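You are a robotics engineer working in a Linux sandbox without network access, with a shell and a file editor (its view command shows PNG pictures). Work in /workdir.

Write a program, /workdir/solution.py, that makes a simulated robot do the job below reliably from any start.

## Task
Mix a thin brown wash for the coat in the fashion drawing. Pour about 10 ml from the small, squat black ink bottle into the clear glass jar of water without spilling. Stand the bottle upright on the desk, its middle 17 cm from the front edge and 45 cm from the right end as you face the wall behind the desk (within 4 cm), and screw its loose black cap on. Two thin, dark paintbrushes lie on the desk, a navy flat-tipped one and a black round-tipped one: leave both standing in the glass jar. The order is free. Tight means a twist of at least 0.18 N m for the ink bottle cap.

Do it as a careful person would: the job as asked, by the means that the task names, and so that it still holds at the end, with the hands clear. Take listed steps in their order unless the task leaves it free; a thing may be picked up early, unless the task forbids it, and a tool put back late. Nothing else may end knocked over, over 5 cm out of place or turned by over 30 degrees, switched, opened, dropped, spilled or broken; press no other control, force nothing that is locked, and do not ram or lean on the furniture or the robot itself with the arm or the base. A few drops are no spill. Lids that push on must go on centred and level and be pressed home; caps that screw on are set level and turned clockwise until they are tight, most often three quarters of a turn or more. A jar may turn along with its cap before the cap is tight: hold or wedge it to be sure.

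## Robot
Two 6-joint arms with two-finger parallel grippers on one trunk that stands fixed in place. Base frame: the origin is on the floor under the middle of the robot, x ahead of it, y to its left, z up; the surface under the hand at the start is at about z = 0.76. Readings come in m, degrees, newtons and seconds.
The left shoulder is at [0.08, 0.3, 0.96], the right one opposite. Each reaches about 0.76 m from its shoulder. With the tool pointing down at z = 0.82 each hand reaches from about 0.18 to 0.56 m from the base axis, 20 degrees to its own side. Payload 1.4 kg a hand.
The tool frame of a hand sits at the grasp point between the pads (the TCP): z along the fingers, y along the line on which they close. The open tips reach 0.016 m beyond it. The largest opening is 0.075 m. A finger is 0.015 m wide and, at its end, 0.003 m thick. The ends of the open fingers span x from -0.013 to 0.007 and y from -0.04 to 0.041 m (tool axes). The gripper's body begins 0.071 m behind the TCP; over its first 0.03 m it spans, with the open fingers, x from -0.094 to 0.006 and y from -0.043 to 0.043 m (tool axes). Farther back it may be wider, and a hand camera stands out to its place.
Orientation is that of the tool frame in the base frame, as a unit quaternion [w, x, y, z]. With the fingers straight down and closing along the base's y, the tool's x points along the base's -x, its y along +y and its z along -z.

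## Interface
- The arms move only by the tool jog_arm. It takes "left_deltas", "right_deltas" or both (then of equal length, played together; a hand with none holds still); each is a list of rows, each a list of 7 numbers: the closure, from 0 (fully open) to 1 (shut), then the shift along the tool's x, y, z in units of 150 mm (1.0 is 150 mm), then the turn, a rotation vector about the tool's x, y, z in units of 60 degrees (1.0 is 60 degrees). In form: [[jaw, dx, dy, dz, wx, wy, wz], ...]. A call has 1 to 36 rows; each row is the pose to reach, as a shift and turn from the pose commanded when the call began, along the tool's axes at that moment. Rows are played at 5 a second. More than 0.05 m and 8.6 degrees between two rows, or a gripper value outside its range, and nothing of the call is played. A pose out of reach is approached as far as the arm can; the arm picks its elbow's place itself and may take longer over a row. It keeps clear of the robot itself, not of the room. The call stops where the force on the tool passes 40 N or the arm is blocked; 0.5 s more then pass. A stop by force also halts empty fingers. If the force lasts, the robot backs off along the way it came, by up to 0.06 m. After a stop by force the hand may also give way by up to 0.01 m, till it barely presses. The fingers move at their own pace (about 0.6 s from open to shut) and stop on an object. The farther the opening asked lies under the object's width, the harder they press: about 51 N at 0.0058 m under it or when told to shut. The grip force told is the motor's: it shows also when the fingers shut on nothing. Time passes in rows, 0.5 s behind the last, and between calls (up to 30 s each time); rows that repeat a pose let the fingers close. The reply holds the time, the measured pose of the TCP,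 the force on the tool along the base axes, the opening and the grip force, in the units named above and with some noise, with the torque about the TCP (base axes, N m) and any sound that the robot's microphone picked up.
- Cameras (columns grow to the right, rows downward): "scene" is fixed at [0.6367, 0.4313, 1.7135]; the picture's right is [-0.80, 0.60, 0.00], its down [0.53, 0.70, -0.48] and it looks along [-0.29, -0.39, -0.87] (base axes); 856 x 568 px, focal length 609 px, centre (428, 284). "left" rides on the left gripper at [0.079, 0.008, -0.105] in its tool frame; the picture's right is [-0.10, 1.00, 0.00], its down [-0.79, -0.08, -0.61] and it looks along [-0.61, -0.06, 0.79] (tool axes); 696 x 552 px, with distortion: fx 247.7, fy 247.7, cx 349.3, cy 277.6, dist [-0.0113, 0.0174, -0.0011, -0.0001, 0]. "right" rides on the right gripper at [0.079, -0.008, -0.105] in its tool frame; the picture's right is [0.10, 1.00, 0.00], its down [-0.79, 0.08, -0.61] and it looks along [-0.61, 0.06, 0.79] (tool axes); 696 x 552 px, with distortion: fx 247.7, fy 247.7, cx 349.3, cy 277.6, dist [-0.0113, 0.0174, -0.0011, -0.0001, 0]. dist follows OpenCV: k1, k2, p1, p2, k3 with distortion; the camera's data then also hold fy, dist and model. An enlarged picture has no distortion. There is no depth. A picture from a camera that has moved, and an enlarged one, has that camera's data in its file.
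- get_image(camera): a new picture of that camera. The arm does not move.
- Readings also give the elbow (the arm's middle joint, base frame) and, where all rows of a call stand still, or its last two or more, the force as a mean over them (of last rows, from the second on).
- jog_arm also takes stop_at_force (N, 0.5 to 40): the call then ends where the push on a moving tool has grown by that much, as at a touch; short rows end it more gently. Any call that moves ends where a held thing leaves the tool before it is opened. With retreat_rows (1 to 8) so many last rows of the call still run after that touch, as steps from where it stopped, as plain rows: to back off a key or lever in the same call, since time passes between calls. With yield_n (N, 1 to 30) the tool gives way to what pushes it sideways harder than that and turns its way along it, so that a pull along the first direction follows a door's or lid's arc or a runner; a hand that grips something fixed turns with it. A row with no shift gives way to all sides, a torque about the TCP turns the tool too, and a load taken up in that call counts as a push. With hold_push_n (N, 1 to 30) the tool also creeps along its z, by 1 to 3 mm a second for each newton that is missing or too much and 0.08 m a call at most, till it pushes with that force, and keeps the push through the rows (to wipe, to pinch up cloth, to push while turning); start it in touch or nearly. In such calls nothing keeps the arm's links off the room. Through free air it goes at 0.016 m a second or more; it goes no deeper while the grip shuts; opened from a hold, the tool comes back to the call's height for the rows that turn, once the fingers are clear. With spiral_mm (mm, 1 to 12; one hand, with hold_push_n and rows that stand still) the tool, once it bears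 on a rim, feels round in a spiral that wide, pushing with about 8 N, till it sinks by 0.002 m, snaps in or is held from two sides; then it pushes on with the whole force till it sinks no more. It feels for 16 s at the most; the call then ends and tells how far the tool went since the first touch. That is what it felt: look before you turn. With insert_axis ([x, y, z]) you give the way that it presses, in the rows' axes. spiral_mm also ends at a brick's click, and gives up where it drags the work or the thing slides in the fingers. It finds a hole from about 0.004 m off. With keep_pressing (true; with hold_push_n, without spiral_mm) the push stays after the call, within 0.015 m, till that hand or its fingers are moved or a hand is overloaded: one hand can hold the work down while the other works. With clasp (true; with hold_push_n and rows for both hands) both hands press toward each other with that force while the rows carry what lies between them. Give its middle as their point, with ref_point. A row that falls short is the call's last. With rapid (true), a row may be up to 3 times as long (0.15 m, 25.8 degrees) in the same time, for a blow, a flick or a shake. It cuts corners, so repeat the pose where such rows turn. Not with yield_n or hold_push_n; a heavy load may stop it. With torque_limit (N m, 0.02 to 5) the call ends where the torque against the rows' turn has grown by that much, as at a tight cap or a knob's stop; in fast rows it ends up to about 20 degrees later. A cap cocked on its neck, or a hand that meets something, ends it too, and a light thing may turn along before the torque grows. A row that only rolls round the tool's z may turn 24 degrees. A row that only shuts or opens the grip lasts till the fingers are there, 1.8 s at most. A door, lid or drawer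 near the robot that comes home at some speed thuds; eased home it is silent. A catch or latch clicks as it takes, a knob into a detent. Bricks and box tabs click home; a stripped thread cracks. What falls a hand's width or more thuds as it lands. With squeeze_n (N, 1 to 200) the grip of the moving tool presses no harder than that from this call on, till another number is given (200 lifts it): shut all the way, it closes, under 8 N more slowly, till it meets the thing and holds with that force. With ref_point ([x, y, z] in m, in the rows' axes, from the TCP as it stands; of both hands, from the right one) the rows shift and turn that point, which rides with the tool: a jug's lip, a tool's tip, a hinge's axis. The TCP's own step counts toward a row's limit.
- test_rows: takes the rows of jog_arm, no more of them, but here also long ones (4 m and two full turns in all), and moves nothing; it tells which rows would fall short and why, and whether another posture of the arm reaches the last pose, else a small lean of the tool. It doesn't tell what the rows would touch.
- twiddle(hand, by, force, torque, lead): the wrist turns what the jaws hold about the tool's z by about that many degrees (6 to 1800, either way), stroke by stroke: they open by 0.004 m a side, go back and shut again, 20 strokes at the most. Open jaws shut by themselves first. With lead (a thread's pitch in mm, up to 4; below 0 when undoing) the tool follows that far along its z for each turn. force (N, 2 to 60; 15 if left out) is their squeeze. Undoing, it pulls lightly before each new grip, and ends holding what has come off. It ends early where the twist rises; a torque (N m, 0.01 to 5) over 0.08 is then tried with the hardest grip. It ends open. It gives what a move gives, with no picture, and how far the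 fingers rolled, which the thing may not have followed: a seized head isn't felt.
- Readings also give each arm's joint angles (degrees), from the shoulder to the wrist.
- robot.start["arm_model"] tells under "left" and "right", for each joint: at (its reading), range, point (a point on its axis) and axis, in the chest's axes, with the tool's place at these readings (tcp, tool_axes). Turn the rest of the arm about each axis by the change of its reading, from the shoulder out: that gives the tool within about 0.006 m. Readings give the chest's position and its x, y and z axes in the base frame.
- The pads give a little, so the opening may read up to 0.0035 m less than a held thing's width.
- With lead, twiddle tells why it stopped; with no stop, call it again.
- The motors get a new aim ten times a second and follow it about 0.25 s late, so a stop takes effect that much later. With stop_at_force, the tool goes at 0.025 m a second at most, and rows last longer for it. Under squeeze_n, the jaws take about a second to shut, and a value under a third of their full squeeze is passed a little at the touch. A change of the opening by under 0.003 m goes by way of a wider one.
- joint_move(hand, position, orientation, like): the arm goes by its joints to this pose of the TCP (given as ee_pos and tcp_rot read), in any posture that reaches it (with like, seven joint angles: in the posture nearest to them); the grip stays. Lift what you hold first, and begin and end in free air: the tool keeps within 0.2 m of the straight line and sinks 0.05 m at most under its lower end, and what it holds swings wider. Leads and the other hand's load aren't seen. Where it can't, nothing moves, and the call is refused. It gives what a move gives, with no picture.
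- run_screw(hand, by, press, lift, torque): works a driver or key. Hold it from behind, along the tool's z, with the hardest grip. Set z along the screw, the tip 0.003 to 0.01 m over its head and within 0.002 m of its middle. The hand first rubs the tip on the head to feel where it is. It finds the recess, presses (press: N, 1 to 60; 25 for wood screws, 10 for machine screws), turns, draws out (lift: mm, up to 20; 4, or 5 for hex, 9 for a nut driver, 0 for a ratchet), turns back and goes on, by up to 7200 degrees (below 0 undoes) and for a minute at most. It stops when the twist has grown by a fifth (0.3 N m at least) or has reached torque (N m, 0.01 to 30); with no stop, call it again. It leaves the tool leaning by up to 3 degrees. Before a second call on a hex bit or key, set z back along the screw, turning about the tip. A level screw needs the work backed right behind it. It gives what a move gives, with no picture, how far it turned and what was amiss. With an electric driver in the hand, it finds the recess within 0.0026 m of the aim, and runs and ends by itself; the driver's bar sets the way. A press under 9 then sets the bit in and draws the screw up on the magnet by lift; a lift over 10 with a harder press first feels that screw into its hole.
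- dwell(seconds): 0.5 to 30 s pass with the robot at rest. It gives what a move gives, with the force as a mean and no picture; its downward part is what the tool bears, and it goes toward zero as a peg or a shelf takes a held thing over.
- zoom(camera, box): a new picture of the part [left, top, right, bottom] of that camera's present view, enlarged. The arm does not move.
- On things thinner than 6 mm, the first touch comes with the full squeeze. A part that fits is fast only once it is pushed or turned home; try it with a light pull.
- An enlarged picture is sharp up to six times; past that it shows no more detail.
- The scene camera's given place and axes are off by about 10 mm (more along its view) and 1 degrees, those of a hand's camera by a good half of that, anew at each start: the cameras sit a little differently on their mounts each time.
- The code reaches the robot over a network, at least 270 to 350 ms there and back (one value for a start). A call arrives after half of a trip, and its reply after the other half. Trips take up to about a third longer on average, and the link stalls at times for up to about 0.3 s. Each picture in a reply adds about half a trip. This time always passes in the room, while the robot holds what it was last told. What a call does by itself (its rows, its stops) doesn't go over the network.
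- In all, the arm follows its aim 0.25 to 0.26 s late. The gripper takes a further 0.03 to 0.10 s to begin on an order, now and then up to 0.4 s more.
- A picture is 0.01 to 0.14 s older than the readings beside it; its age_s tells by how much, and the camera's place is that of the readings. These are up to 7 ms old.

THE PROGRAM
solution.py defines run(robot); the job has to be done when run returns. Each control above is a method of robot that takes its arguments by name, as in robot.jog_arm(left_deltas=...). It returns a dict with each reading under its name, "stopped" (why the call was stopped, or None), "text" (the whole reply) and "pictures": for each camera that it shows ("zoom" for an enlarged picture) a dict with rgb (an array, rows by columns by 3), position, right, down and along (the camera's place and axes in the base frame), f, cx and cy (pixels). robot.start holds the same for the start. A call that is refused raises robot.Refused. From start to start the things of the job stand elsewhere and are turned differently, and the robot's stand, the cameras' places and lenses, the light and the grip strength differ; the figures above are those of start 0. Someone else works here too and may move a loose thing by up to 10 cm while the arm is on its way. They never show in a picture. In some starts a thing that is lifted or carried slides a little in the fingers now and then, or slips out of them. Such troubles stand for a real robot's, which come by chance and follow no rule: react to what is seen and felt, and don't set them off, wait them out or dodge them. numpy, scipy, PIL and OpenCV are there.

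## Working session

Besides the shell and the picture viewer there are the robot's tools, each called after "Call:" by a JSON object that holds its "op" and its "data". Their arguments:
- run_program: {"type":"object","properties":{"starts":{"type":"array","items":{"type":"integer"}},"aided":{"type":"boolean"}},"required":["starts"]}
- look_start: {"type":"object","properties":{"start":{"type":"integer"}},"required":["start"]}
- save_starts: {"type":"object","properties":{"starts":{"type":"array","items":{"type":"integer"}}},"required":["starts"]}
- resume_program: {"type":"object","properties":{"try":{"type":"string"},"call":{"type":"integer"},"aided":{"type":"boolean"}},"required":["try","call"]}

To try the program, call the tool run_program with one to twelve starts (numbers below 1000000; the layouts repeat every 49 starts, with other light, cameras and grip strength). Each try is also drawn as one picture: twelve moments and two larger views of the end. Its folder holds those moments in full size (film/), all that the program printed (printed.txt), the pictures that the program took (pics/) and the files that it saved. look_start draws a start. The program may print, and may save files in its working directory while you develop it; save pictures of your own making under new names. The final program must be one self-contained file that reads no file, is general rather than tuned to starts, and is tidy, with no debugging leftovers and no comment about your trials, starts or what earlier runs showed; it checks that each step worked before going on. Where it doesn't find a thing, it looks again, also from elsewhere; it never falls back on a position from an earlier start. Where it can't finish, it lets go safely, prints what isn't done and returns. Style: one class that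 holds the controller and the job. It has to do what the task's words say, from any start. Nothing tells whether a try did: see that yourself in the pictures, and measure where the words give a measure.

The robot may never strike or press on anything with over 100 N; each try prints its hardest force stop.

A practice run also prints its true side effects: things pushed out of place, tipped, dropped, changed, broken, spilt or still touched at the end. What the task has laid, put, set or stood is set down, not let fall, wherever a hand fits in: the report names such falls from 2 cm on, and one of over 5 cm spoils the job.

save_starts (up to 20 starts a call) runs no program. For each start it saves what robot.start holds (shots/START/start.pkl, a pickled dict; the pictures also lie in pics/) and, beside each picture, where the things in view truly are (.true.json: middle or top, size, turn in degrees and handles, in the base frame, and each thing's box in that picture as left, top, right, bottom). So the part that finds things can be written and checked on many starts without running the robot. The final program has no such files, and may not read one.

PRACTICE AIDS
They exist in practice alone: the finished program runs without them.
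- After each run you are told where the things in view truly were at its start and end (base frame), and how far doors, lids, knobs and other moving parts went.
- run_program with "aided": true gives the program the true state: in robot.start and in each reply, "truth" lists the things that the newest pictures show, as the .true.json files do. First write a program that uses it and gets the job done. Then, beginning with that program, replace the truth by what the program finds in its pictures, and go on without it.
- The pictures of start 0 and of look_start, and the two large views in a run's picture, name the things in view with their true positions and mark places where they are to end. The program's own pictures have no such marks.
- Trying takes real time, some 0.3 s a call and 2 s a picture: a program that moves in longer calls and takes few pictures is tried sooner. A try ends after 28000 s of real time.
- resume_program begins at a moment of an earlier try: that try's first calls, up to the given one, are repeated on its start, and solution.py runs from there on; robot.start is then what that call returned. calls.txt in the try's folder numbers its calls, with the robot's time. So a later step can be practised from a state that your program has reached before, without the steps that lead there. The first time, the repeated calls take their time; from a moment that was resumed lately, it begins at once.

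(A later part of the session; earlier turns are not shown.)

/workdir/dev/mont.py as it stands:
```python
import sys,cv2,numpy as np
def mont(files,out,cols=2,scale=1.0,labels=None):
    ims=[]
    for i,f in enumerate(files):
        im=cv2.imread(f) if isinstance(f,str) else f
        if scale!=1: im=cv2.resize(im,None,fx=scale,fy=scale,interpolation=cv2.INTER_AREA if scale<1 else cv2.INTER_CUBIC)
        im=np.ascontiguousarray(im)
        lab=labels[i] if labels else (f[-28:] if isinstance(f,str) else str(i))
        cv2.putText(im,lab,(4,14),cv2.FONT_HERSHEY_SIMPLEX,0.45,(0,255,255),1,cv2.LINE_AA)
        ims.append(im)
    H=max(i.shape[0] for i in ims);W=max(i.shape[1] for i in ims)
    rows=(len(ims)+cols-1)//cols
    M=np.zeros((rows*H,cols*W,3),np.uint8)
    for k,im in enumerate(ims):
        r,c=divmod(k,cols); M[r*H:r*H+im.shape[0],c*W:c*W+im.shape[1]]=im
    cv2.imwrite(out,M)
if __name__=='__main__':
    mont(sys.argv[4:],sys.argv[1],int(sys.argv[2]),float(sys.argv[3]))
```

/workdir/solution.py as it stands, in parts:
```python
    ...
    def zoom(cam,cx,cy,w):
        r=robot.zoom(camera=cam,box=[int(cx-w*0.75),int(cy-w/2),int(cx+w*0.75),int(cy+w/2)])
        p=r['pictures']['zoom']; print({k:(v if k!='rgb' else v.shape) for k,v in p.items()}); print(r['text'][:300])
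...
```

Call:
{"op": "run_program", "data": {"starts": [2], "aided": true}}

```text
start 2: the program ran to its end; ended at 8 s after 11 calls; force stops 0; side effects: none; picture: runs/004_start2/film.png
truly, at the start (base frame, m): ink bottle middle [0.521, -0.237, 0.784], turned 170.0 degrees; jar of clean water middle [0.391, -0.056, 0.814], turned 138.0 degrees; front right of the desk top [0.43, -0.3, 0.76], turned -90.0 degrees; navy flat brush middle [0.369, 0.07, 0.763], turned -90.0 degrees; black round brush middle [0.53, 0.27, 0.763], turned 90.0 degrees; green sketching pencil middle [0.605, -0.264, 0.764], turned 7.0 degrees; blunt red pencil middle [0.637, -0.275, 0.764], turned 6.0 degrees; eraser middle [0.6, -0.45, 0.766], turned -70.0 degrees; coat study middle [0.745, 0.238, 0.76], its own corners [[0.598, 0.345, 0.76], [0.595, 0.135, 0.76], [0.892, 0.131, 0.76], [0.895, 0.341, 0.76]], 100% lying open; hair dryer middle [0.785, -0.371, 0.787], turned -91.0 degrees; green paint palette middle [0.755, 0.452, 0.762], turned -91.0 degrees; cap of the olive green tube middle [0.613, 0.639, 0.775], turned -101.0 degrees; hair dryer's key middle [0.799, -0.416, 0.804], slid to -0.0 (shut 0.0, open 0.002); ink bottle cap middle [0.714, 0.042, 0.766], turned -90.0 degrees; tube of olive green paint middle [0.666, 0.629, 0.768], turned -101.0 degrees; long yellow brush middle [0.706, -0.006, 0.765], turned 132.0 degrees
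truly, at the end (base frame, m): ink bottle middle [0.521, -0.237, 0.784], turned 170.0 degrees; jar of clean water middle [0.391, -0.056, 0.814], turned 138.0 degrees; front right of the desk top [0.43, -0.3, 0.76], turned -90.0 degrees; navy flat brush middle [0.369, 0.07, 0.763], turned -90.0 degrees; black round brush middle [0.53, 0.27, 0.763], turned 90.0 degrees; green sketching pencil middle [0.605, -0.264, 0.764], turned 7.0 degrees; blunt red pencil middle [0.637, -0.275, 0.764], turned 6.0 degrees; eraser middle [0.6, -0.45, 0.766], turned -70.0 degrees; hair dryer middle [0.785, -0.371, 0.787], turned -91.0 degrees; coat study middle [0.745, 0.238, 0.76], its own corners [[0.598, 0.345, 0.76], [0.595, 0.135, 0.76], [0.892, 0.131, 0.76], [0.895, 0.341, 0.76]], 100% lying open; hair dryer's key middle [0.799, -0.416, 0.804], slid to -0.0 (shut 0.0, open 0.002); green paint palette middle [0.755, 0.452, 0.762], turned -91.0 degrees; long yellow brush middle [0.706, -0.006, 0.765], turned 132.0 degrees; cap of the olive green tube middle [0.613, 0.639, 0.775], turned -101.0 degrees; charcoal pencil middle [0.728, -0.032, 0.764], turned -37.0 degrees; ink bottle cap middle [0.714, 0.042, 0.766], turned -90.0 degrees
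truly, parts that move: hair dryer's key slides from 0 (shut) to 2 (open) mm: -0 at the start, -0 to -0 on the way, -0 at the end
, 'left_force', 'left_mean force', 'left_torque', 'left_opening', 'left_finger_force', 'left_joint angles', 'left_elbow', 'right_ee_pos', 'right_tcp_rot', 'right_force', 'right_mean force', 'right_torque', 'right_opening', 'right_finger_force', 'right_joint angles', 'right_elbow', 'chest position', 'chest axes', 'truth', 'pictures'])
time_s: 5.4
left_ee_pos: [0.3967, 0.3023, 0.9103]
left_tcp_rot: [-0.007, 0.0, 1.0, 0.003]
left_force: [-0.3, -0.5, -3.0]
left_mean force: [0.37, 0.32, -1.85]
left_torque: [0.0, -0.03, 0.01]
left_opening: 0.075
left_finger_force: 0.0
left_joint angles: [-0.2, 26.1, 0.0, 88.4, 66.3, 90.3, -0.2]
left_elbow: [0.1961, 0.2999, 1.197]
right_ee_pos: [0.3981, -0.3008, 0.8844]
right_tcp_rot: [0.003, 0.0, 1.0, 0.003]
right_force: [-0.8, -0.8, -0.7]
right_mean force: [0.12, -0.18, 0.01]
right_torque: [0.02, 0.0, -0.01]
right_opening: 0.075
right_finger_force: 0.1
right_joint angles: [-0.3, 26.8, 0.0, 93.3, 59.7, 89.6, -0.3]
right_elbow: [0.199, -0.301, 1.1958]
chest position: [-0.0, -0.0001, 0.9601]
chest axes: [[1.0, 0.0, 0.0], [0.0, 1.0, 0.0], [0.0, 0.0, 1.0]]
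2.497145175933838 dict_keys(['stopped', 'text', 'taken', 'truth', 'pictures'])
taken
dict_keys(['stopped', 'text', 'left hand would fall short', 'truth', 'pictures']) left hand would fall short: row 1 (row 1: joint 4 at its end (1 is at the shoulder); short by 0.193 m and 0.0 degrees; no clear posture reaches the last pose from here)
1.506643295288086 dict_keys(['stopped', 'text', 'time_s', 'left_ee_pos', 'left_tcp_rot', 'left_force', 'left_torque', 'left_opening', 'left_finger_force', 'left_joint angles', 'left_elbow', 'right_ee_pos', 'right_tcp_rot', 'right_force', 'right_torque', 'right_opening', 'right_finger_force', 'right_joint angles', 'right_elbow', 'chest position', 'chest axes', 'truth', 'pictures'])
time_s: 7.4
left_ee_pos: [0.3991, 0.3013, 0.944]
left_tcp_rot: [-0.006, 0.0, 1.0, 0.002]
left_force: [-0.8, 0.7, -2.2]
left_torque: [0.04, -0.03, 0.01]
left_opening: 0.075
left_finger_force: 0.1
left_joint angles: [-0.1, 25.7, 0.0, 81.3, 73.8, 90.2, -0.1]
left_elbow: [0.194, 0.3, 1.198]
right_ee_pos: [0.3981, -0.3007, 0.8844]
right_tcp_rot: [0.003, 0.0, 1.0, 0.003]
right_force: [-0.4, -0.1, 0.4]
right_torque: [-0.02, -0.03, -0.04]
right_opening: 0.075
right_finger_force: 0.1
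right_joint angles: [-0.3, 26.8, 0.0, 93.3, 59.7, 89.6, -0.3]
right_elbow: [0.199, -0.301, 1.1958]
chest position: [-0.0, -0.0001, 0.9601]
chest axes: [[1.0, 0.0, 0.0], [0.0, 1.0, 0.0], [0.0, 0.0, 1.0]]
```

```bash
cd /workdir; ls runs/004_start2 runs/004_start2/*/; grep -v "^{'name'" runs/004_start2/printed.txt | cut -c1-600 | head -24; head -5 runs/004_start2/printed.txt | cut -c1-400; cat runs/004_start2/calls.txt | cut -c1-200
```

```text
runs/004_start2:
calls.txt
film
film.png
pics
printed.txt
solution.py

runs/004_start2/film/:
00_0s.png
01_0s.png
02_0s.png
03_5s.png
04_5s.png
05_5s.png
06_5s.png
07_5s.png
08_5s.png
09_8s.png
10_8s.png
11_8s.png

runs/004_start2/pics/:
000_left.json
000_left.png
000_right.json
000_right.png
000_scene.json
000_scene.png
001_zoom.json
001_zoom.png
002_zoom.json
002_zoom.png
003_zoom.json
003_zoom.png
004_zoom.json
004_zoom.png
005_zoom.json
005_zoom.png
006_zoom.json
006_zoom.png
010_left.json
010_left.png
dict_keys(['stopped', 'text', 'time_s', 'left_ee_pos', 'left_tcp_rot', 'left_force', 'left_torque', 'left_opening', 'left_finger_force', 'left_joint angles', 'left_elbow', 'right_ee_pos', 'right_tcp_rot', 'right_force', 'right_torque', 'right_opening', 'right_finger_force', 'right_joint angles', 'right_elbow', 'chest position', 'chest axes', 'truth', 'pictures', 'arm_model'])
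['Refused', 'start']
{'position': array([0.823 , 0.4502, 1.5936]), 'right': array([-0.757 ,  0.6534,  0.    ]), 'down': array([ 0.498 ,  0.577 , -0.6473]), 'along': array([-0.4229, -0.49  , -0.7622]), 'f': 4067.5, 'cx': 1258.7, 'cy': 376.3, 'age_s': 0.093, 'rgb': (568, 856, 3)}
7.10 times; it has an f, cx and cy of its own
{'position': array([0.823 , 0.4502, 1.5936]), 'right': array([-0.757 ,  0.6534,  0.    ]), 'down': array([ 0.498 ,  0.577 , -0.6473]), 'along': array([-0.4229, -0.49  , -0.7622]), 'f': 2711.6, 'cx': 442.2, 'cy': 293.5, 'age_s': 0.098, 'rgb': (568, 856, 3)}
4.73 times; it has an f, cx and cy of its own
{'position': array([0.823 , 0.4502, 1.5936]), 'right': array([-0.757 ,  0.6534,  0.    ]), 'down': array([ 0.498 ,  0.577 , -0.6473]), 'along': array([-0.4229, -0.49  , -0.7622]), 'f': 4067.5, 'cx': 1287.1, 'cy': -852.0, 'age_s': 0.068, 'rgb': (568, 856, 3)}
7.10 times; it has an f, cx and cy of its own
{'position': array([0.823 , 0.4502, 1.5936]), 'right': array([-0.757 ,  0.6534,  0.    ]), 'down': array([ 0.498 ,  0.577 , -0.6473]), 'along': array([-0.4229, -0.49  , -0.7622]), 'f': 2711.6, 'cx': 177.1, 'cy': 37.9, 'age_s': 0.077, 'rgb': (568, 856, 3)}
4.73 times; it has an f, cx and cy of its own
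{'position': array([0.823 , 0.4502, 1.5936]), 'right': array([-0.757 ,  0.6534,  0.    ]), 'down': array([ 0.498 ,  0.577 , -0.6473]), 'along': array([-0.4229, -0.49  , -0.7622]), 'f': 2711.6, 'cx': 96.7, 'cy': -639.0, 'age_s': 0.082, 'rgb': (568, 856, 3)}
4.73 times; it has an f, cx and cy of its own
{'position': array([0.823 , 0.4502, 1.5936]), 'right': array([-0.757 ,  0.6534,  0.    ]), 'down': array([ 0.498 ,  0.577 , -0.6473]), 'along': array([-0.4229, -0.49  , -0.7622]), 'f': 1627.0, 'cx': 697.8, 'cy': 661.7, 'age_s': 0.092, 'rgb': (568, 856, 3)}
2.84 times; it has an f, cx and cy of its own
1.9198203086853027 dict_keys(['stopped', 'text', 'time_s', 'left_ee_pos', 'left_tcp_rot', 'left_force', 'left_torque', 'left_opening', 'left_finger_force', 'left_joint angles', 'left_elbow', 'right_ee_pos', 'right_tcp_rot', 'right_force', 'right_torque', 'right_opening', 'right_finger_force', 'right_joint angles', 'right_elbow', "left joints allow a turn about the tool's z of", 'chest position', 'chest axes', 'truth', 'pictures']) dict_keys([])
time_s: 4.1
left_ee_pos: [0.3965, 0.3023, 0.9102]
left_tcp_rot: [-0.007, -0.001, 1.0, 0.003]
left_force: [0.4, 0.8, -2.1]
left_torque: [-0.01, -0.05, 0.0]
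left_opening: 0.075
left_finger_force: 0.1
left_joint angles: [-0.2, 26.1, 0.0, 88.4, 66.3, 90.3, -0.2]
left_elbow: [0.1961, 0.2999, 1.197]
dict_keys(['stopped', 'text', 'time_s', 'left_ee_pos', 'left_tcp_rot', 'left_force', 'left_torque', 'left_opening', 'left_finger_force', 'left_joint angles', 'left_elbow', 'right_ee_pos', 'right_tcp_rot', 'right_force', 'right_torque', 'right_opening', 'right_finger_force', 'right_joint angles', 'right_elbow', 'chest position', 'chest axes', 'truth', 'pictures', 'arm_model'])
['Refused', 'start']
{'name': 'ink bottle', 'centre': [0.521, -0.237, 0.784], 'size': [0.046, 0.045, 0.048], 'yaw': 170.0, 'tilt': 0, 'foot_top_z': [0.76, 0.808]}
{'name': 'jar of clean water', 'centre': [0.391, -0.056, 0.814], 'size': [0.08, 0.08, 0.108], 'yaw': 138.0, 'tilt': 0, 'foot_top_z': [0.76, 0.868]}
{'name': 'front right of the desk', 'top': [0.43, -0.3, 0.76], 'size': [0.4, 0.2], 'yaw': -90.0}
1 0.2 s zoom
2 0.7 s zoom
3 1.2 s zoom
4 1.7 s zoom
5 2.2 s zoom
6 2.7 s zoom
7 4.1 s jog_arm
8 5.4 s dwell
9 5.8 s get_image
10 6.3 s test_rows
11 7.4 s joint_move
```

```bash
cd /workdir; python3 dev/mont.py view/a.png 2 1 runs/004_start2/pics/00[1-6]_zoom.png
```

```text
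(no output)
```

View /workdir/view/a.png

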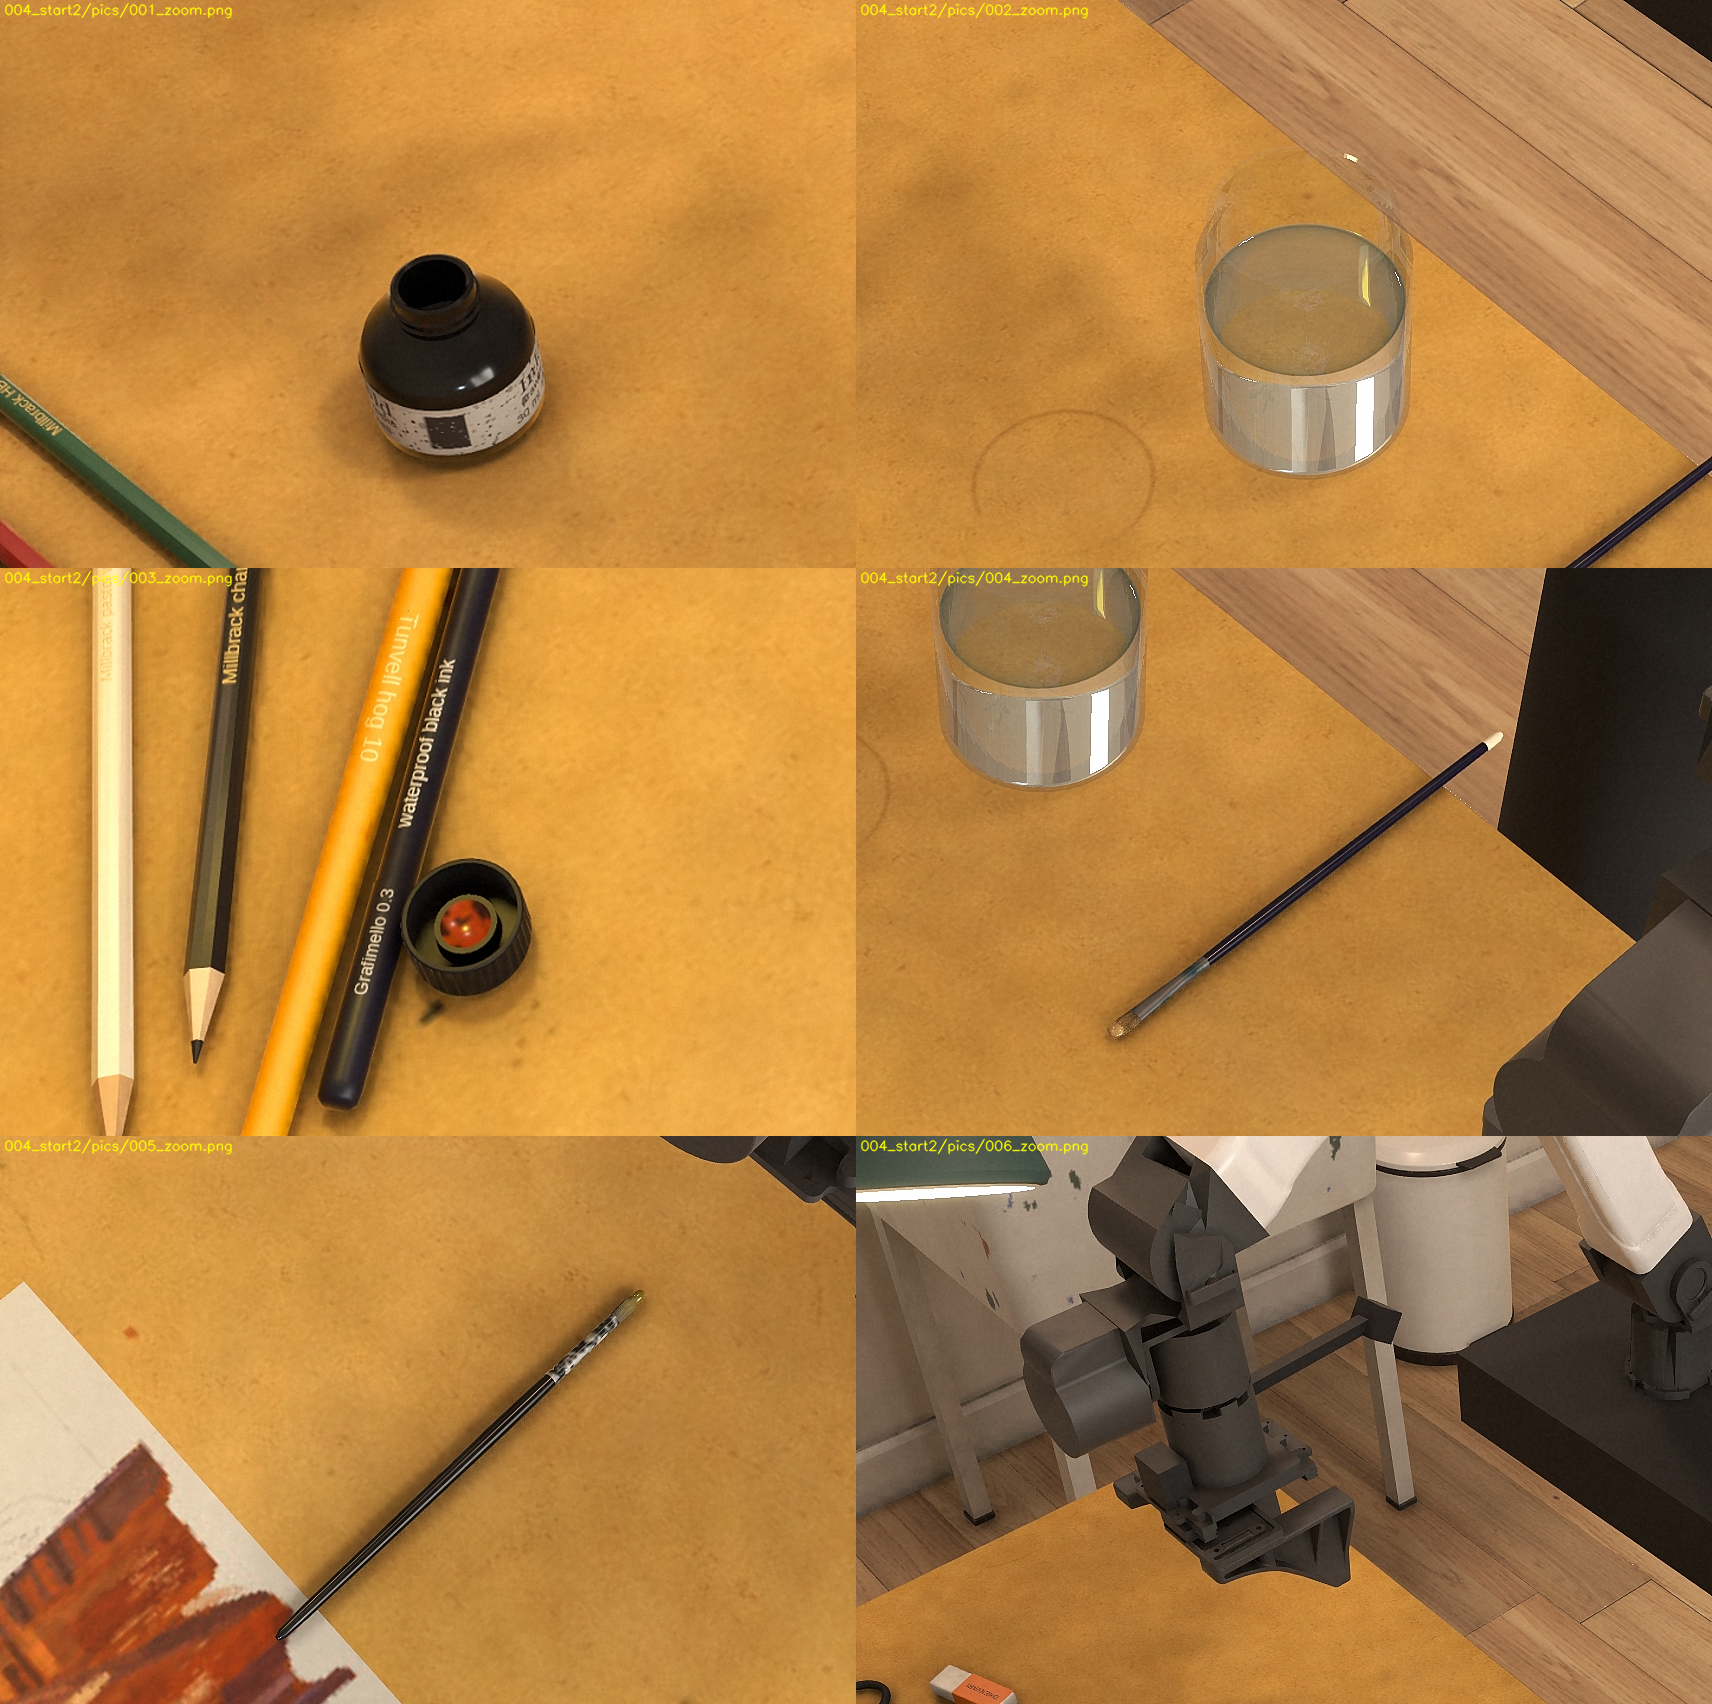

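```bash
cd /workdir; cat > dev/kin.py <<'E'
import numpy as np, cv2
from scipy.spatial.transform import Rotation as Rot
EX,EY,EZ=np.eye(3)
def rot(axis,deg):
    return cv2.Rodrigues(np.asarray(axis,float)*np.radians(deg))[0]
def rotvec(R): return Rot.from_matrix(R).as_rotvec()
def pose(R=np.eye(3),p=(0,0,0)):
    T=np.eye(4); T[:3,:3]=R; T[:3,3]=p; return T
def inv(T): return pose(T[:3,:3].T,-T[:3,:3].T@T[:3,3])
SIDE={'left':1,'right':-1}
LIM=np.array([[-148,148],[-88,118],[2,175],[-88,88],[-88,88],[-118,118]],float)
def q_from_reading(hand,j):
    s=SIDE[hand]
    return np.array([-s*j[0],j[1],j[3],j[4],-s*(j[5]-90),-s*j[6]])
def chain(hand,q):
    T=pose(rot(EZ,q[0]),(0.06,0.3*SIDE[hand],0.96)); out=[T]
    for off,ax,a in (((0.02,0,0),EY,q[1]),((0,0,0.264),EY,q[2]),((-0.06,0,0.245),EY,q[3]),((0,0,0.074),EX,q[4]),((0,0,0.166),EZ,q[5])):
        T=T@pose(rot(ax,a),off); out.append(T)
    out.append(T@pose(p=(0.044,0,0)))
    return out
def fk(hand,q): return chain(hand,q)[-1]
def ik(hand,T):
    R=T[:3,:3]; w=T[:3,3]-0.044*R[:,0]-0.166*R[:,2]-np.array([0.06,0.3*SIDE[hand],0.96])
    q1=np.degrees(np.arctan2(w[1],w[0])); L=rot(EZ,-q1)@R; z=L[:,2]
    q5=-np.degrees(np.arcsin(np.clip(z[1],-1,1))); phi=np.degrees(np.arctan2(z[0],z[2]))%360
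    M=(rot(EY,phi)@rot(EX,q5)).T@L; q6=np.degrees(np.arctan2(M[1,0],M[0,0]))
    r=np.hypot(w[0],w[1])-0.02-0.074*np.sin(np.radians(phi)); h=w[2]-0.074*np.cos(np.radians(phi))
    a,b=0.264,np.hypot(0.06,0.245); c=(r*r+h*h-a*a-b*b)/(2*a*b)
    if abs(c)>1: return None
    e=np.arccos(c); q2=np.degrees(np.arctan2(r,h)-np.arctan2(b*np.sin(e),a+b*c)); q3=np.degrees(e+np.arctan2(0.06,0.245))
    return np.array([q1,q2,q3,(phi-q2-q3+180)%360-180,q5,q6])
def margin(q): return -99 if q is None else float(np.min(np.minimum(q-LIM[:,0],LIM[:,1]-q)))
def read_pose(r,hand):
    w,x,y,z=r[hand+'_tcp_rot']; return pose(Rot.from_quat([x,y,z,w]).as_matrix(),r[hand+'_ee_pos'])
def tool(yaw,pitch=0,roll=0):
    """fingers down, leaning by pitch toward heading yaw, rolled about own z"""
    return rot(EZ,yaw)@rot(EY,180-pitch)@rot(EZ,roll)
E
cat > dev/t.py <<'E'
import sys; sys.path.insert(0,'dev')
from kin import *
import pickle
for s in [0,19,32,5]:
    st=pickle.load(open(f'shots/{s}/start.pkl','rb'))
    for h in SIDE:
        q=q_from_reading(h,st['arm_model'][h]['at']); T=read_pose(st,h); F=fk(h,q)
        print(s,h,q,(F[:3,3]-T[:3,3]).round(4),np.degrees(rotvec(F[:3,:3]@T[:3,:3].T)).round(2),(ik(h,T)-q).round(2))
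        c=st['pictures'][h]; C=pose(np.c_[c['right'],c['down'],c['along']],c['position']); print('   mount',(inv(F)@C)[:3].round(4).tolist())
E
python3 dev/t.py
```

```text
0 left [ 0.24 26.55 92.98 60.89 -0.34  0.22] [-0.0001  0.0003  0.0003] [-0.01  0.08  0.02] [-0.04 -0.03  0.11 -0.16 -0.   -0.02]
   mount [[-0.0986, -0.7866, -0.6095, 0.079], [0.9952, -0.0783, -0.06, 0.0083], [-0.0005, -0.6125, 0.7905, -0.1049]]
0 right [ 0.25 26.89 93.35 60.52  0.36 -0.27] [-0.0003  0.0001  0.0003] [ 0.1  -0.04  0.06] [ 0.02  0.12 -0.1   0.02  0.1   0.08]
   mount [[0.0959, -0.7869, -0.6096, 0.0784], [0.9953, 0.0756, 0.0592, -0.0082], [-0.0005, -0.6124, 0.7905, -0.1049]]
19 left [ 0.21 26.59 93.21 60.18  0.38  0.27] [-0.      0.      0.0003] [ 0.08 -0.02  0.05] [ 0.02  0.04  0.   -0.03  0.08  0.08]
   mount [[-0.095, -0.7867, -0.61, 0.0796], [0.9955, -0.0758, -0.0571, 0.0078], [-0.0015, -0.6126, 0.7903, -0.1049]]
19 right [-4.181e+01  2.775e+01  9.094e+01  6.036e+01 -8.000e-02 -4.173e+01] [0.0001 0.0001 0.0003] [-0.    0.04  0.04] [-0.04 -0.01  0.08 -0.1  -0.03 -0.  ]
   mount [[0.0997, -0.7863, -0.6099, 0.0791], [0.995, 0.0778, 0.0623, -0.0071], [-0.0016, -0.613, 0.7901, -0.1047]]
32 left [ 0.19 26.6  92.84 60.72  0.3   0.29] [-0.0002  0.0001  0.0004] [ 0.04 -0.07  0.02] [ 0.01  0.13 -0.09  0.03  0.04  0.02]
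   mount [[-0.0975, -0.7866, -0.6096, 0.0789], [0.9952, -0.0775, -0.0591, 0.0073], [-0.0008, -0.6124, 0.7905, -0.1051]]
32 right [-62.01  24.62  97.23  58.06   0.56 -61.81] [-0.0002  0.0002  0.0004] [ 0.   -0.01  0.03] [ 0.02  0.09 -0.02 -0.06  0.01  0.05]
   mount [[0.0975, -0.7867, -0.6096, 0.0798], [0.9953, 0.0765, 0.0603, -0.0085], [-0.0008, -0.6126, 0.7904, -0.1051]]
5 left [ 0.25 26.71 93.46 59.45 -0.36  0.3 ] [ 0.0001 -0.0001 -0.    ] [-0.1   0.08  0.07] [-0.04 -0.1   0.13 -0.11 -0.1   0.02]
   mount [[-0.0966, -0.787, -0.6092, 0.0797], [0.9953, -0.0765, -0.059, 0.0077], [-0.0002, -0.612, 0.7909, -0.1047]]
5 right [ 0.26 26.72 93.43 59.79  0.42 -0.28] [-0.0001 -0.      0.0002] [0.04 0.06 0.08] [ 0.01 -0.03  0.08 -0.1   0.04  0.09]
   mount [[0.0984, -0.787, -0.609, 0.0797], [0.9951, 0.0774, 0.0607, -0.0071], [-0.0006, -0.6122, 0.7907, -0.1048]]
```

```bash
cd /workdir; sed -i 's/0\.166)/0.1663)/; s/0\.166\*/0.1663*/' dev/kin.py; cat > dev/util.py <<'E'
import json,pickle,numpy as np,cv2
from kin import *
from mont import mont
def truth(s):
    d={}
    for c in ['scene','left','right']:
        for x in json.load(open(f'/workdir/shots/{s%49}/pics/000_{c}.true.json'))['things']: d.setdefault(x['name'],x)
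    return d
def deskT(s):
    k=truth(s)['front right of the desk']; R=rot(EZ,k['yaw']+90)
    return pose(R,np.array([*k['top'][:2],0])-R@np.array([0.13,0.3,0]))
def start(s): return pickle.load(open(f'/workdir/shots/{s}/start.pkl','rb'))
def camT(c):
    R=np.c_[c['right'],c['down'],c['along']]; u,_,v=np.linalg.svd(R); return pose(u@v,c['position'])
def proj(c,P,T=None):
    T=camT(c) if T is None else T
    X=(np.atleast_2d(P)-T[:3,3])@T[:3,:3]; x=X[:,0]/X[:,2]; y=X[:,1]/X[:,2]
    if 'dist' in c:
        k1,k2,p1,p2,k3=c['dist']; r=x*x+y*y; g=1+k1*r+k2*r*r
        x,y=x*g+2*p1*x*y+p2*(r+2*x*x),y*g+p1*(r+2*y*y)+2*p2*x*y
    return np.c_[c['cx']+c['f']*x,c['cy']+c.get('fy',c['f'])*y]
E
cat > dev/t.py <<'E'
import sys; sys.path.insert(0,'dev')
from util import *
print(truth(43).get('warm lamp head'), [ (s,truth(s)['warm lamp head']) for s in range(49) if 'warm lamp head' in truth(s)])
g=np.stack(np.meshgrid(np.arange(0.15,0.5,0.005),np.arange(0.25,0.6,0.005),np.arange(1.1,1.45,0.005),indexing='ij'),-1); P=g.reshape(-1,3)
vote=np.zeros(len(P));n=np.zeros(len(P))
for s in [1,4,5,9,14,16,24,25,26,28,30,35,38,40,42,43,12,17,27,48]:
    c=start(s)['pictures']['scene']; D=deskT(s); uv=proj(c,P@D[:3,:3].T+D[:3,3]).round().astype(int)
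    im=c['rgb'].astype(float); m=(im[...,1]>im[...,0]*1.0)&(im.max(2)<150)
    m=cv2.dilate(m.astype(np.uint8),np.ones((7,7)))
    ok=(uv[:,0]>=0)&(uv[:,0]<856)&(uv[:,1]>=0)&(uv[:,1]<568)
    n+=ok; vote[ok]+=m[uv[ok,1],uv[ok,0]]
Q=P[(vote>=0.8*n)&(n>10)]
for z in np.unique(Q[:,2])[::2]:
    q=Q[Q[:,2]==z]; print(round(z,3),q.min(0)[:2].round(3),q.max(0)[:2].round(3))
E
python3 dev/t.py
```

```text
{'name': 'warm lamp head', 'centre': [0.561, 0.236, 1.281], 'moves': 'turns', 'axis': [0.99, 0.16, 0.0], 'pivot': [0.564, 0.217, 1.314], 'now': -0.0, 'shut_open': [-35.0, 35.0], 'box': [541, 122, 623, 200]} [(43, {'name': 'warm lamp head', 'centre': [0.561, 0.236, 1.281], 'moves': 'turns', 'axis': [0.99, 0.16, 0.0], 'pivot': [0.564, 0.217, 1.314], 'now': -0.0, 'shut_open': [-35.0, 35.0], 'box': [541, 122, 623, 200]})]
1.225 [0.275 0.405] [0.31 0.42]
1.235 [0.27 0.39] [0.33 0.45]
1.245 [0.265 0.375] [0.34  0.455]
1.255 [0.265 0.365] [0.345 0.46 ]
1.265 [0.26  0.365] [0.355 0.46 ]
1.275 [0.265 0.375] [0.36  0.465]
1.285 [0.27  0.375] [0.36  0.465]
1.295 [0.275 0.38 ] [0.35  0.465]
1.305 [0.285 0.385] [0.345 0.45 ]
1.315 [0.295 0.395] [0.33  0.445]
```

```bash
cd /workdir; cat > dev/exp2.py <<'E'
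import pickle
def run(robot):
    s=robot.start; rng=np.random.default_rng(5); log=[]
    k={t['name']:t for t in s['truth']}['front right of the desk']; R=rot(EZ,k['yaw']+90); D=pose(R,np.array([*k['top'][:2],0])-R@np.array([0.13,0.3,0]))
    lamp=(D@[0.31,0.415,1.27,1])[:3]
    def strip(r): return {k:v for k,v in r.items() if k not in('pictures','truth','text')}
    def safe(h,q):
        c=chain(h,q); T=c[-1]; pts=[x[:3,3] for x in c]+[(T@[0.079,0,-0.105,1])[:3],(T@[-0.09,0,-0.08,1])[:3]]
        pts+=[(pts[2]+pts[3])/2]
        return min(p[2] for p in pts[3:])>0.895 and min(np.linalg.norm(p-lamp) for p in pts)>0.16 and min(p[0] for p in pts[3:9])>0.22 and margin(q)>4
    sc=s['pictures']['scene']
    def pr(P):
        d=np.array(P)-sc['position']; z=d@sc['along']; return sc['cx']+sc['f']*(d@sc['right'])/z, sc['cy']+sc['f']*(d@sc['down'])/z
    cmd={}
    for h in SIDE:
        q=np.array([SIDE[h]*55,10,90,60,0,0.]); T=fk(h,q); x,y,z,w=Rot.from_matrix(T[:3,:3]).as_quat()
        r=robot.joint_move(hand=h,position=T[:3,3].tolist(),orientation=[w,x,y,z]); cmd[h]=q
        log.append(dict(kind='move',hand=h,q=q,r=strip(r)))
    for box in [[0,0,428,284],[428,0,856,284],[0,284,428,568],[428,284,856,568]]:
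        r=robot.zoom(camera='scene',box=box); log.append(dict(kind='scene',pic=r['pictures']['zoom']))
    def go(h,q):
        q0=cmd[h]; n=int(max(2,np.ceil(np.abs(q-q0).sum()/7))); n=min(n,36); T0=fk(h,q0); rows=[]
        for i in range(1,n+1):
            d=inv(T0)@fk(h,q0+(q-q0)*i/n); rows.append([0,*(d[:3,3]/0.15),*(np.degrees(rotvec(d[:3,:3]))/60)])
        r=robot.jog_arm(**{h+'_deltas':rows}); cmd[h]=q
        if r['stopped']: print(r['stopped'])
        log.append(dict(kind='move',hand=h,q=q,r=strip(r)))
    for h in SIDE:
        home=cmd[h]; cnt=0
        while cnt<22:
            p=np.array([rng.uniform(0.3,0.62),SIDE[h]*rng.uniform(-0.08,0.35),rng.uniform(0.9,1.0)])
            yaw=np.degrees(np.arctan2(p[1]-0.3*SIDE[h],p[0]-0.06))+rng.uniform(-60,60)
            q=ik(h,pose(tool(yaw,rng.uniform(-20,60),rng.uniform(-90,90)),p))
            if q is None or np.abs(q-cmd[h]).sum()>230 or not all(safe(h,cmd[h]+(q-cmd[h])*t) for t in np.linspace(0.05,1,12)): continue
            if (fk(h,q)[:3,:3]@[-0.61,0,0.79])[2]>-0.55: continue
            go(h,q); cnt+=1
            r=robot.dwell(seconds=0.5)
            pic=robot.get_image(camera=h)['pictures'][h]
            log.append(dict(kind='pic',hand=h,q=q,r=strip(r),pic=pic))
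        T=fk(h,home); x,y,z,w=Rot.from_matrix(T[:3,:3]).as_quat()
        r=robot.joint_move(hand=h,position=T[:3,3].tolist(),orientation=[w,x,y,z]); cmd[h]=home
    pickle.dump(dict(log=log,D=D,start=strip(s),pics=s['pictures']),open('log.pkl','wb'))
E
cat dev/kin.py dev/exp2.py > solution.py
```

```text
(no output)
```

Call:
{"op": "run_program", "data": {"starts": [2,7,15], "aided": true}}

```text
start 2: the program ran to its end; ended at 310 s after 140 calls; force stops 0; side effects: none; picture: runs/005_start2/film.png
truly, at the start (base frame, m): ink bottle middle [0.521, -0.237, 0.784], turned 170.0 degrees; jar of clean water middle [0.391, -0.056, 0.814], turned 138.0 degrees; front right of the desk top [0.43, -0.3, 0.76], turned -90.0 degrees; navy flat brush middle [0.369, 0.07, 0.763], turned -90.0 degrees; black round brush middle [0.53, 0.27, 0.763], turned 90.0 degrees; green sketching pencil middle [0.605, -0.264, 0.764], turned 7.0 degrees; blunt red pencil middle [0.637, -0.275, 0.764], turned 6.0 degrees; eraser middle [0.6, -0.45, 0.766], turned -70.0 degrees; coat study middle [0.745, 0.238, 0.76], its own corners [[0.598, 0.345, 0.76], [0.595, 0.135, 0.76], [0.892, 0.131, 0.76], [0.895, 0.341, 0.76]], 100% lying open; hair dryer middle [0.785, -0.371, 0.787], turned -91.0 degrees; green paint palette middle [0.755, 0.452, 0.762], turned -91.0 degrees; cap of the olive green tube middle [0.613, 0.639, 0.775], turned -101.0 degrees; hair dryer's key middle [0.799, -0.416, 0.804], slid to -0.0 (shut 0.0, open 0.002); ink bottle cap middle [0.714, 0.042, 0.766], turned -90.0 degrees; tube of olive green paint middle [0.666, 0.629, 0.768], turned -101.0 degrees; long yellow brush middle [0.706, -0.006, 0.765], turned 132.0 degrees
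truly, at the end (base frame, m): ink bottle middle [0.521, -0.237, 0.784], turned 170.0 degrees; jar of clean water middle [0.391, -0.056, 0.814], turned 138.0 degrees; front right of the desk top [0.43, -0.3, 0.76], turned -90.0 degrees; navy flat brush middle [0.369, 0.07, 0.763], turned -90.0 degrees; black round brush middle [0.53, 0.27, 0.763], turned 90.0 degrees; eraser middle [0.6, -0.45, 0.766], turned -70.0 degrees
truly, parts that move: hair dryer's key slides from 0 (shut) to 2 (open) mm: -0 at the start, -0 to -0 on the way, -0 at the end; warm lamp head turns from -35 (shut) to 35 (open) degrees: -0 at the start, -0 to -0 on the way, -0 at the end

start 7: the program ran to its end; ended at 300 s after 140 calls; force stops 0; side effects: none; picture: runs/005_start7/film.png
truly, at the start (base frame, m): ink bottle middle [0.443, -0.267, 0.784], turned 110.0 degrees; jar of clean water middle [0.418, -0.06, 0.814], turned -108.0 degrees; front right of the desk top [0.38, -0.3, 0.76], turned -90.0 degrees; navy flat brush middle [0.319, 0.07, 0.763], turned -90.0 degrees; black round brush middle [0.48, 0.27, 0.763], turned 90.0 degrees; green sketching pencil middle [0.555, -0.264, 0.764], turned 7.0 degrees; blunt red pencil middle [0.587, -0.275, 0.764], turned 6.0 degrees; eraser middle [0.55, -0.45, 0.766], turned -70.0 degrees; coat study middle [0.695, 0.238, 0.76], its own corners [[0.548, 0.345, 0.76], [0.545, 0.135, 0.76], [0.842, 0.131, 0.76], [0.845, 0.341, 0.76]], 100% lying open; hair dryer middle [0.735, -0.371, 0.787], turned -91.0 degrees; green paint palette middle [0.705, 0.452, 0.762], turned -91.0 degrees; hair dryer's key middle [0.749, -0.416, 0.804], slid to -0.0 (shut 0.0, open 0.002); ink bottle cap middle [0.664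, 0.042, 0.766], turned -90.0 degrees; cap of the olive green tube middle [0.563, 0.639, 0.775], turned -101.0 degrees; long yellow brush middle [0.656, -0.006, 0.765], turned 132.0 degrees; charcoal pencil middle [0.678, -0.032, 0.764], turned -37.0 degrees
truly, at the end (base frame, m): ink bottle middle [0.443, -0.267, 0.784], turned 110.0 degrees; jar of clean water middle [0.418, -0.06, 0.814], turned -108.0 degrees; front right of the desk top [0.38, -0.3, 0.76], turned -90.0 degrees; navy flat brush middle [0.319, 0.07, 0.763], turned -90.0 degrees; black round brush middle [0.48, 0.27, 0.763], turned 90.0 degrees; eraser middle [0.55, -0.45, 0.766], turned -70.0 degrees
truly, parts that move: hair dryer's key slides from 0 (shut) to 2 (open) mm: -0 at the start, -0 to -0 on the way, -0 at the end; warm lamp head turns from -35 (shut) to 35 (open) degrees: -0 at the start, -0 to -0 on the way, -0 at the end

start 15: the program ran to its end; ended at 299 s after 140 calls; force stops 0; side effects: none; picture: runs/005_start15/film.png
truly, at the start (base frame, m): ink bottle middle [0.451, -0.356, 0.784], turned 164.0 degrees; jar of clean water middle [0.476, 0.05, 0.814], turned 75.0 degrees; front right of the desk top [0.38, -0.3, 0.76], turned -90.0 degrees; navy flat brush middle [0.319, 0.07, 0.763], turned -90.0 degrees; black round brush middle [0.48, 0.27, 0.763], turned 90.0 degrees; green sketching pencil middle [0.555, -0.264, 0.764], turned 7.0 degrees; blunt red pencil middle [0.587, -0.275, 0.764], turned 6.0 degrees; eraser middle [0.55, -0.45, 0.766], turned -70.0 degrees; coat study middle [0.695, 0.238, 0.76], its own corners [[0.548, 0.345, 0.76], [0.545, 0.135, 0.76], [0.842, 0.131, 0.76], [0.845, 0.341, 0.76]], 100% lying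 open; hair dryer middle [0.735, -0.371, 0.787], turned -91.0 degrees; green paint palette middle [0.705, 0.452, 0.762], turned -91.0 degrees; hair dryer's key middle [0.749, -0.416, 0.804], slid to -0.0 (shut 0.0, open 0.002); ink bottle cap middle [0.664, 0.042, 0.766], turned -90.0 degrees; cap of the olive green tube middle [0.563, 0.639, 0.775], turned -101.0 degrees; long yellow brush middle [0.656, -0.006, 0.765], turned 132.0 degrees; charcoal pencil middle [0.678, -0.032, 0.764], turned -37.0 degrees
truly, at the end (base frame, m): ink bottle middle [0.451, -0.356, 0.784], turned 164.0 degrees; jar of clean water middle [0.476, 0.05, 0.814], turned 75.0 degrees; front right of the desk top [0.38, -0.3, 0.76], turned -90.0 degrees; navy flat brush middle [0.319, 0.07, 0.763], turned -90.0 degrees; black round brush middle [0.48, 0.27, 0.763], turned 90.0 degrees; eraser middle [0.55, -0.45, 0.766], turned -70.0 degrees
truly, parts that move: hair dryer's key slides from 0 (shut) to 2 (open) mm: -0 at the start, -0 to -0 on the way, -0 at the end; warm lamp head turns from -35 (shut) to 35 (open) degrees: -0 at the start, -0 to -0 on the way, -0 at the end
```

```bash
cd /workdir; ls runs runs/*7; cat runs/00[5-7]*/printed.txt | head
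```

```text
runs:
004_start2
005_start15
005_start2
005_start7

runs/005_start7:
calls.txt
film
film.png
log.pkl
pics
printed.txt
solution.py
```

```bash
cd /workdir; cat > dev/t.py <<'E'
import sys; sys.path.insert(0,'dev')
from util import *
np.set_printoptions(suppress=True,linewidth=170)
for run in ['005_start2','005_start7']:
    L=pickle.load(open(f'runs/{run}/log.pkl','rb'))['log']
    prev={}
    for e in L:
        if e['kind']=='move' and e['hand'] not in prev: prev[e['hand']]=e['q']
        if e['kind']!='pic': continue
        h=e['hand']; q=q_from_reading(h,e['r'][h+'_joint angles'])
        if h=='left' or run=='005_start7':
            if h=='left' and run=='005_start7': prev[h]=e['q']; continue
            print(h[0],e['q'].round(0),'dir',np.sign(e['q']-prev[h]).astype(int),'err',(q-e['q']).round(1),np.round(e['r'][h+'_mean force'],1))
        prev[h]=e['q']
E
python3 dev/t.py | head -34; python3 dev/mont.py view/a.png 3 0.7 $(ls runs/005_start2/pics/*left.png | sed -n '2,7p')
```

```text
l [-33.  15.  88.  56.   1. -44.] dir [-1  1 -1 -1  1 -1] err [-0.  -0.1 -0.9  0.8  0.1 -0.1] [-0.5  0.8  0.4]
l [ -5.  -1. 123.  53.  -7.  30.] dir [ 1 -1  1 -1 -1  1] err [-0.1  0.4 -0.3  0.1  0.2 -0.2] [ 2.2 -0.4  0.8]
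l [-1. 10. 91. 62. -0. 29.] dir [ 1  1 -1  1  1 -1] err [-0.2 -0.4  0.9 -0.5 -0.2  0.2] [-3.8 -0.5 -2.4]
l [-43.  14. 111.  32.  15. 100.] dir [-1  1  1 -1  1  1] err [ 0.2 -0.5 -0.3  0.3 -0.3 -0.5] [0.7 0.2 1.7]
l [-14.  32.  74.  75.   1.  25.] dir [ 1  1 -1  1 -1 -1] err [-0.4 -0.6  0.7 -0.1  0.1 -0. ] [-3.5  0.4 -1. ]
l [ -1.  20.  89.  54.  10. -52.] dir [ 1 -1  1 -1  1 -1] err [-0.1  0.6 -0.1  0.2 -0.3  0.3] [ 3.9 -0.4  0.7]
l [ -35.   18.   99.   56.   -7. -107.] dir [-1 -1  1  1 -1 -1] err [ 0.1  0.6 -0.6 -0.1  0.2  0.3] [ 3.  -1.6  0.2]
l [ -2.   6. 112.  42.  -3. -81.] dir [ 1 -1  1 -1  1  1] err [-0.1  0.5 -0.4  0.3 -0.1 -0.2] [ 3.6 -0.6  0.8]
l [-27.  41.  51.  83.  -4. -42.] dir [-1  1 -1  1 -1  1] err [ 0.1 -0.9  1.  -0.5  0.  -0.4] [-5.4  3.  -2.6]
l [   9.   19.   99.   80.    8. -104.] dir [ 1 -1  1 -1  1 -1] err [-0.1  0.9 -0.3 -0.  -0.3  0.3] [3.8 0.2 0.1]
l [-20.  20.  93.  61.  -8. -43.] dir [-1  1 -1 -1 -1  1] err [-0.1 -0.6  0.8  0.2 -0.  -0.7] [-3.   1.6 -0.7]
l [-16.  15.  90.  54.  -1. -49.] dir [ 1 -1 -1 -1  1 -1] err [-0.3  0.4  0.6  0.2 -0.   0.3] [ 1.  -0.8 -0.9]
l [  5.  43.  61.  62.  16. -18.] dir [ 1  1 -1  1  1  1] err [-0.2 -1.   1.2 -0.8 -0.3 -0. ] [-6.3 -1.4 -1.5]
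l [-37.  57.  31.  83.  -4. -54.] dir [-1  1 -1  1 -1 -1] err [ 0.1 -1.1  2.4 -1.5  0.2  0.3] [ 2.9 -1.6  1.4]
l [-11.  26.  90.  47.   1. -10.] dir [ 1 -1  1 -1  1  1] err [-0.   0.6  0.2 -0.1 -0.2 -0.2] [ 4.4 -1.2  0.3]
l [  -8.    0.  117.   34.  -21. -111.] dir [ 1 -1  1 -1 -1 -1] err [-0.   0.3 -0.1  0.   0.5  0.6] [ 3.6 -1.2  0.6]
l [-27.  17. 101.  58.   6.  -3.] dir [-1  1 -1  1  1  1] err [ 0.3 -0.6  0.6 -0.3 -0.1 -0.2] [-2.   1.4 -0. ]
l [ 1. 37. 69. 70. -7. -1.] dir [ 1  1 -1  1 -1  1] err [-0.1 -1.2  1.6 -0.7  0.2 -0.1] [-5.4 -0.4 -1.1]
l [-20.  21. 100.  69.  -3.  39.] dir [-1 -1  1 -1  1  1] err [ 0.2  0.5 -0.3 -0.  -0.2 -0.4] [ 3.4 -0.8 -0.2]
l [-3. 25. 80. 71. -0.  4.] dir [ 1  1 -1  1  1 -1] err [-0.3 -0.6  0.7 -0.3 -0.2  0. ] [-4.3 -0.  -1.5]
l [-19.  35.  72.  72.  -1. -89.] dir [-1  1 -1  1 -1 -1] err [ 0.1 -0.5  0.4 -0.2  0.1  0.1] [-2.9  1.6 -0.4]
l [-32.  39.  48.  76.   8.  20.] dir [-1  1 -1  1  1  1] err [ 0.1 -0.7  0.6 -0.2 -0.2 -0.4] [-2.3  1.6 -1.4]
r [  0.  24.  77.  71.   4. 114.] dir [ 1  1 -1  1  1  1] err [-0.1 -0.3  0.1 -0.1 -0.2 -0.6] [-4.8 -0.4 -2.3]
r [  1.  19.  95.  48.  16. 106.] dir [ 1 -1  1 -1  1 -1] err [-0.2  0.5  0.  -0.1 -0.5  0.2] [3.2 0.3 0.2]
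r [ 49.  31.  80.  59.  10. 104.] dir [ 1  1 -1  1 -1 -1] err [ 0.1 -0.5  0.4 -0.3  0.2  0.2] [-2.  -3.2 -1.2]
r [ 33.  28.  90.  48.   8. -54.] dir [-1 -1  1 -1 -1 -1] err [ 0.2  0.4 -0.1  0.1  0.2  0.4] [2.5 2.3 0.2]
r [ 8. 20. 91. 76.  1. 24.] dir [-1 -1  1  1 -1  1] err [ 0.1  0.6 -0.4 -0.1  0.4 -0.4] [3.3 1.  0.1]
r [  7.   6. 106.  60.   1.  24.] dir [-1 -1  1 -1 -1  1] err [ 0.1  0.7 -0.5  0.5  0.2 -0.1] [3.1 0.8 1.1]
r [ 10.  21.  93.  45.  -3. -80.] dir [ 1  1 -1 -1 -1 -1] err [-0.1 -0.5  0.2  0.4  0.1  0.5] [-4.2 -0.4 -1. ]
r [  6.  -4. 119.  43.   2. -65.] dir [-1 -1  1 -1  1  1] err [-0.   0.2  0.1 -0.2 -0.4 -0.4] [ 0.6  0.4 -0.2]
r [ 11.   6. 119.  33.   1. -71.] dir [ 1  1 -1 -1 -1 -1] err [-0.  -0.4  0.2  0.3  0.1  0.5] [-2.4 -0.8  0.1]
r [ 19.  19.  81.  64. -12.  52.] dir [ 1  1 -1  1 -1  1] err [-0.1 -0.6  0.6 -0.3  0.4 -0.4] [-3.6 -1.6 -1.9]
r [ 31.  22.  92.  76.  -4. -53.] dir [ 1  1  1  1  1 -1] err [-0.3 -0.3 -0.4 -0.1 -0.2  0.1] [1.1 0.2 0.9]
r [  30.    8.   98.   60.   -9. -106.] dir [-1 -1  1 -1 -1 -1] err [ 0.2  0.7 -0.2  0.1  0.1  0.2] [3. 2. 1.]
```

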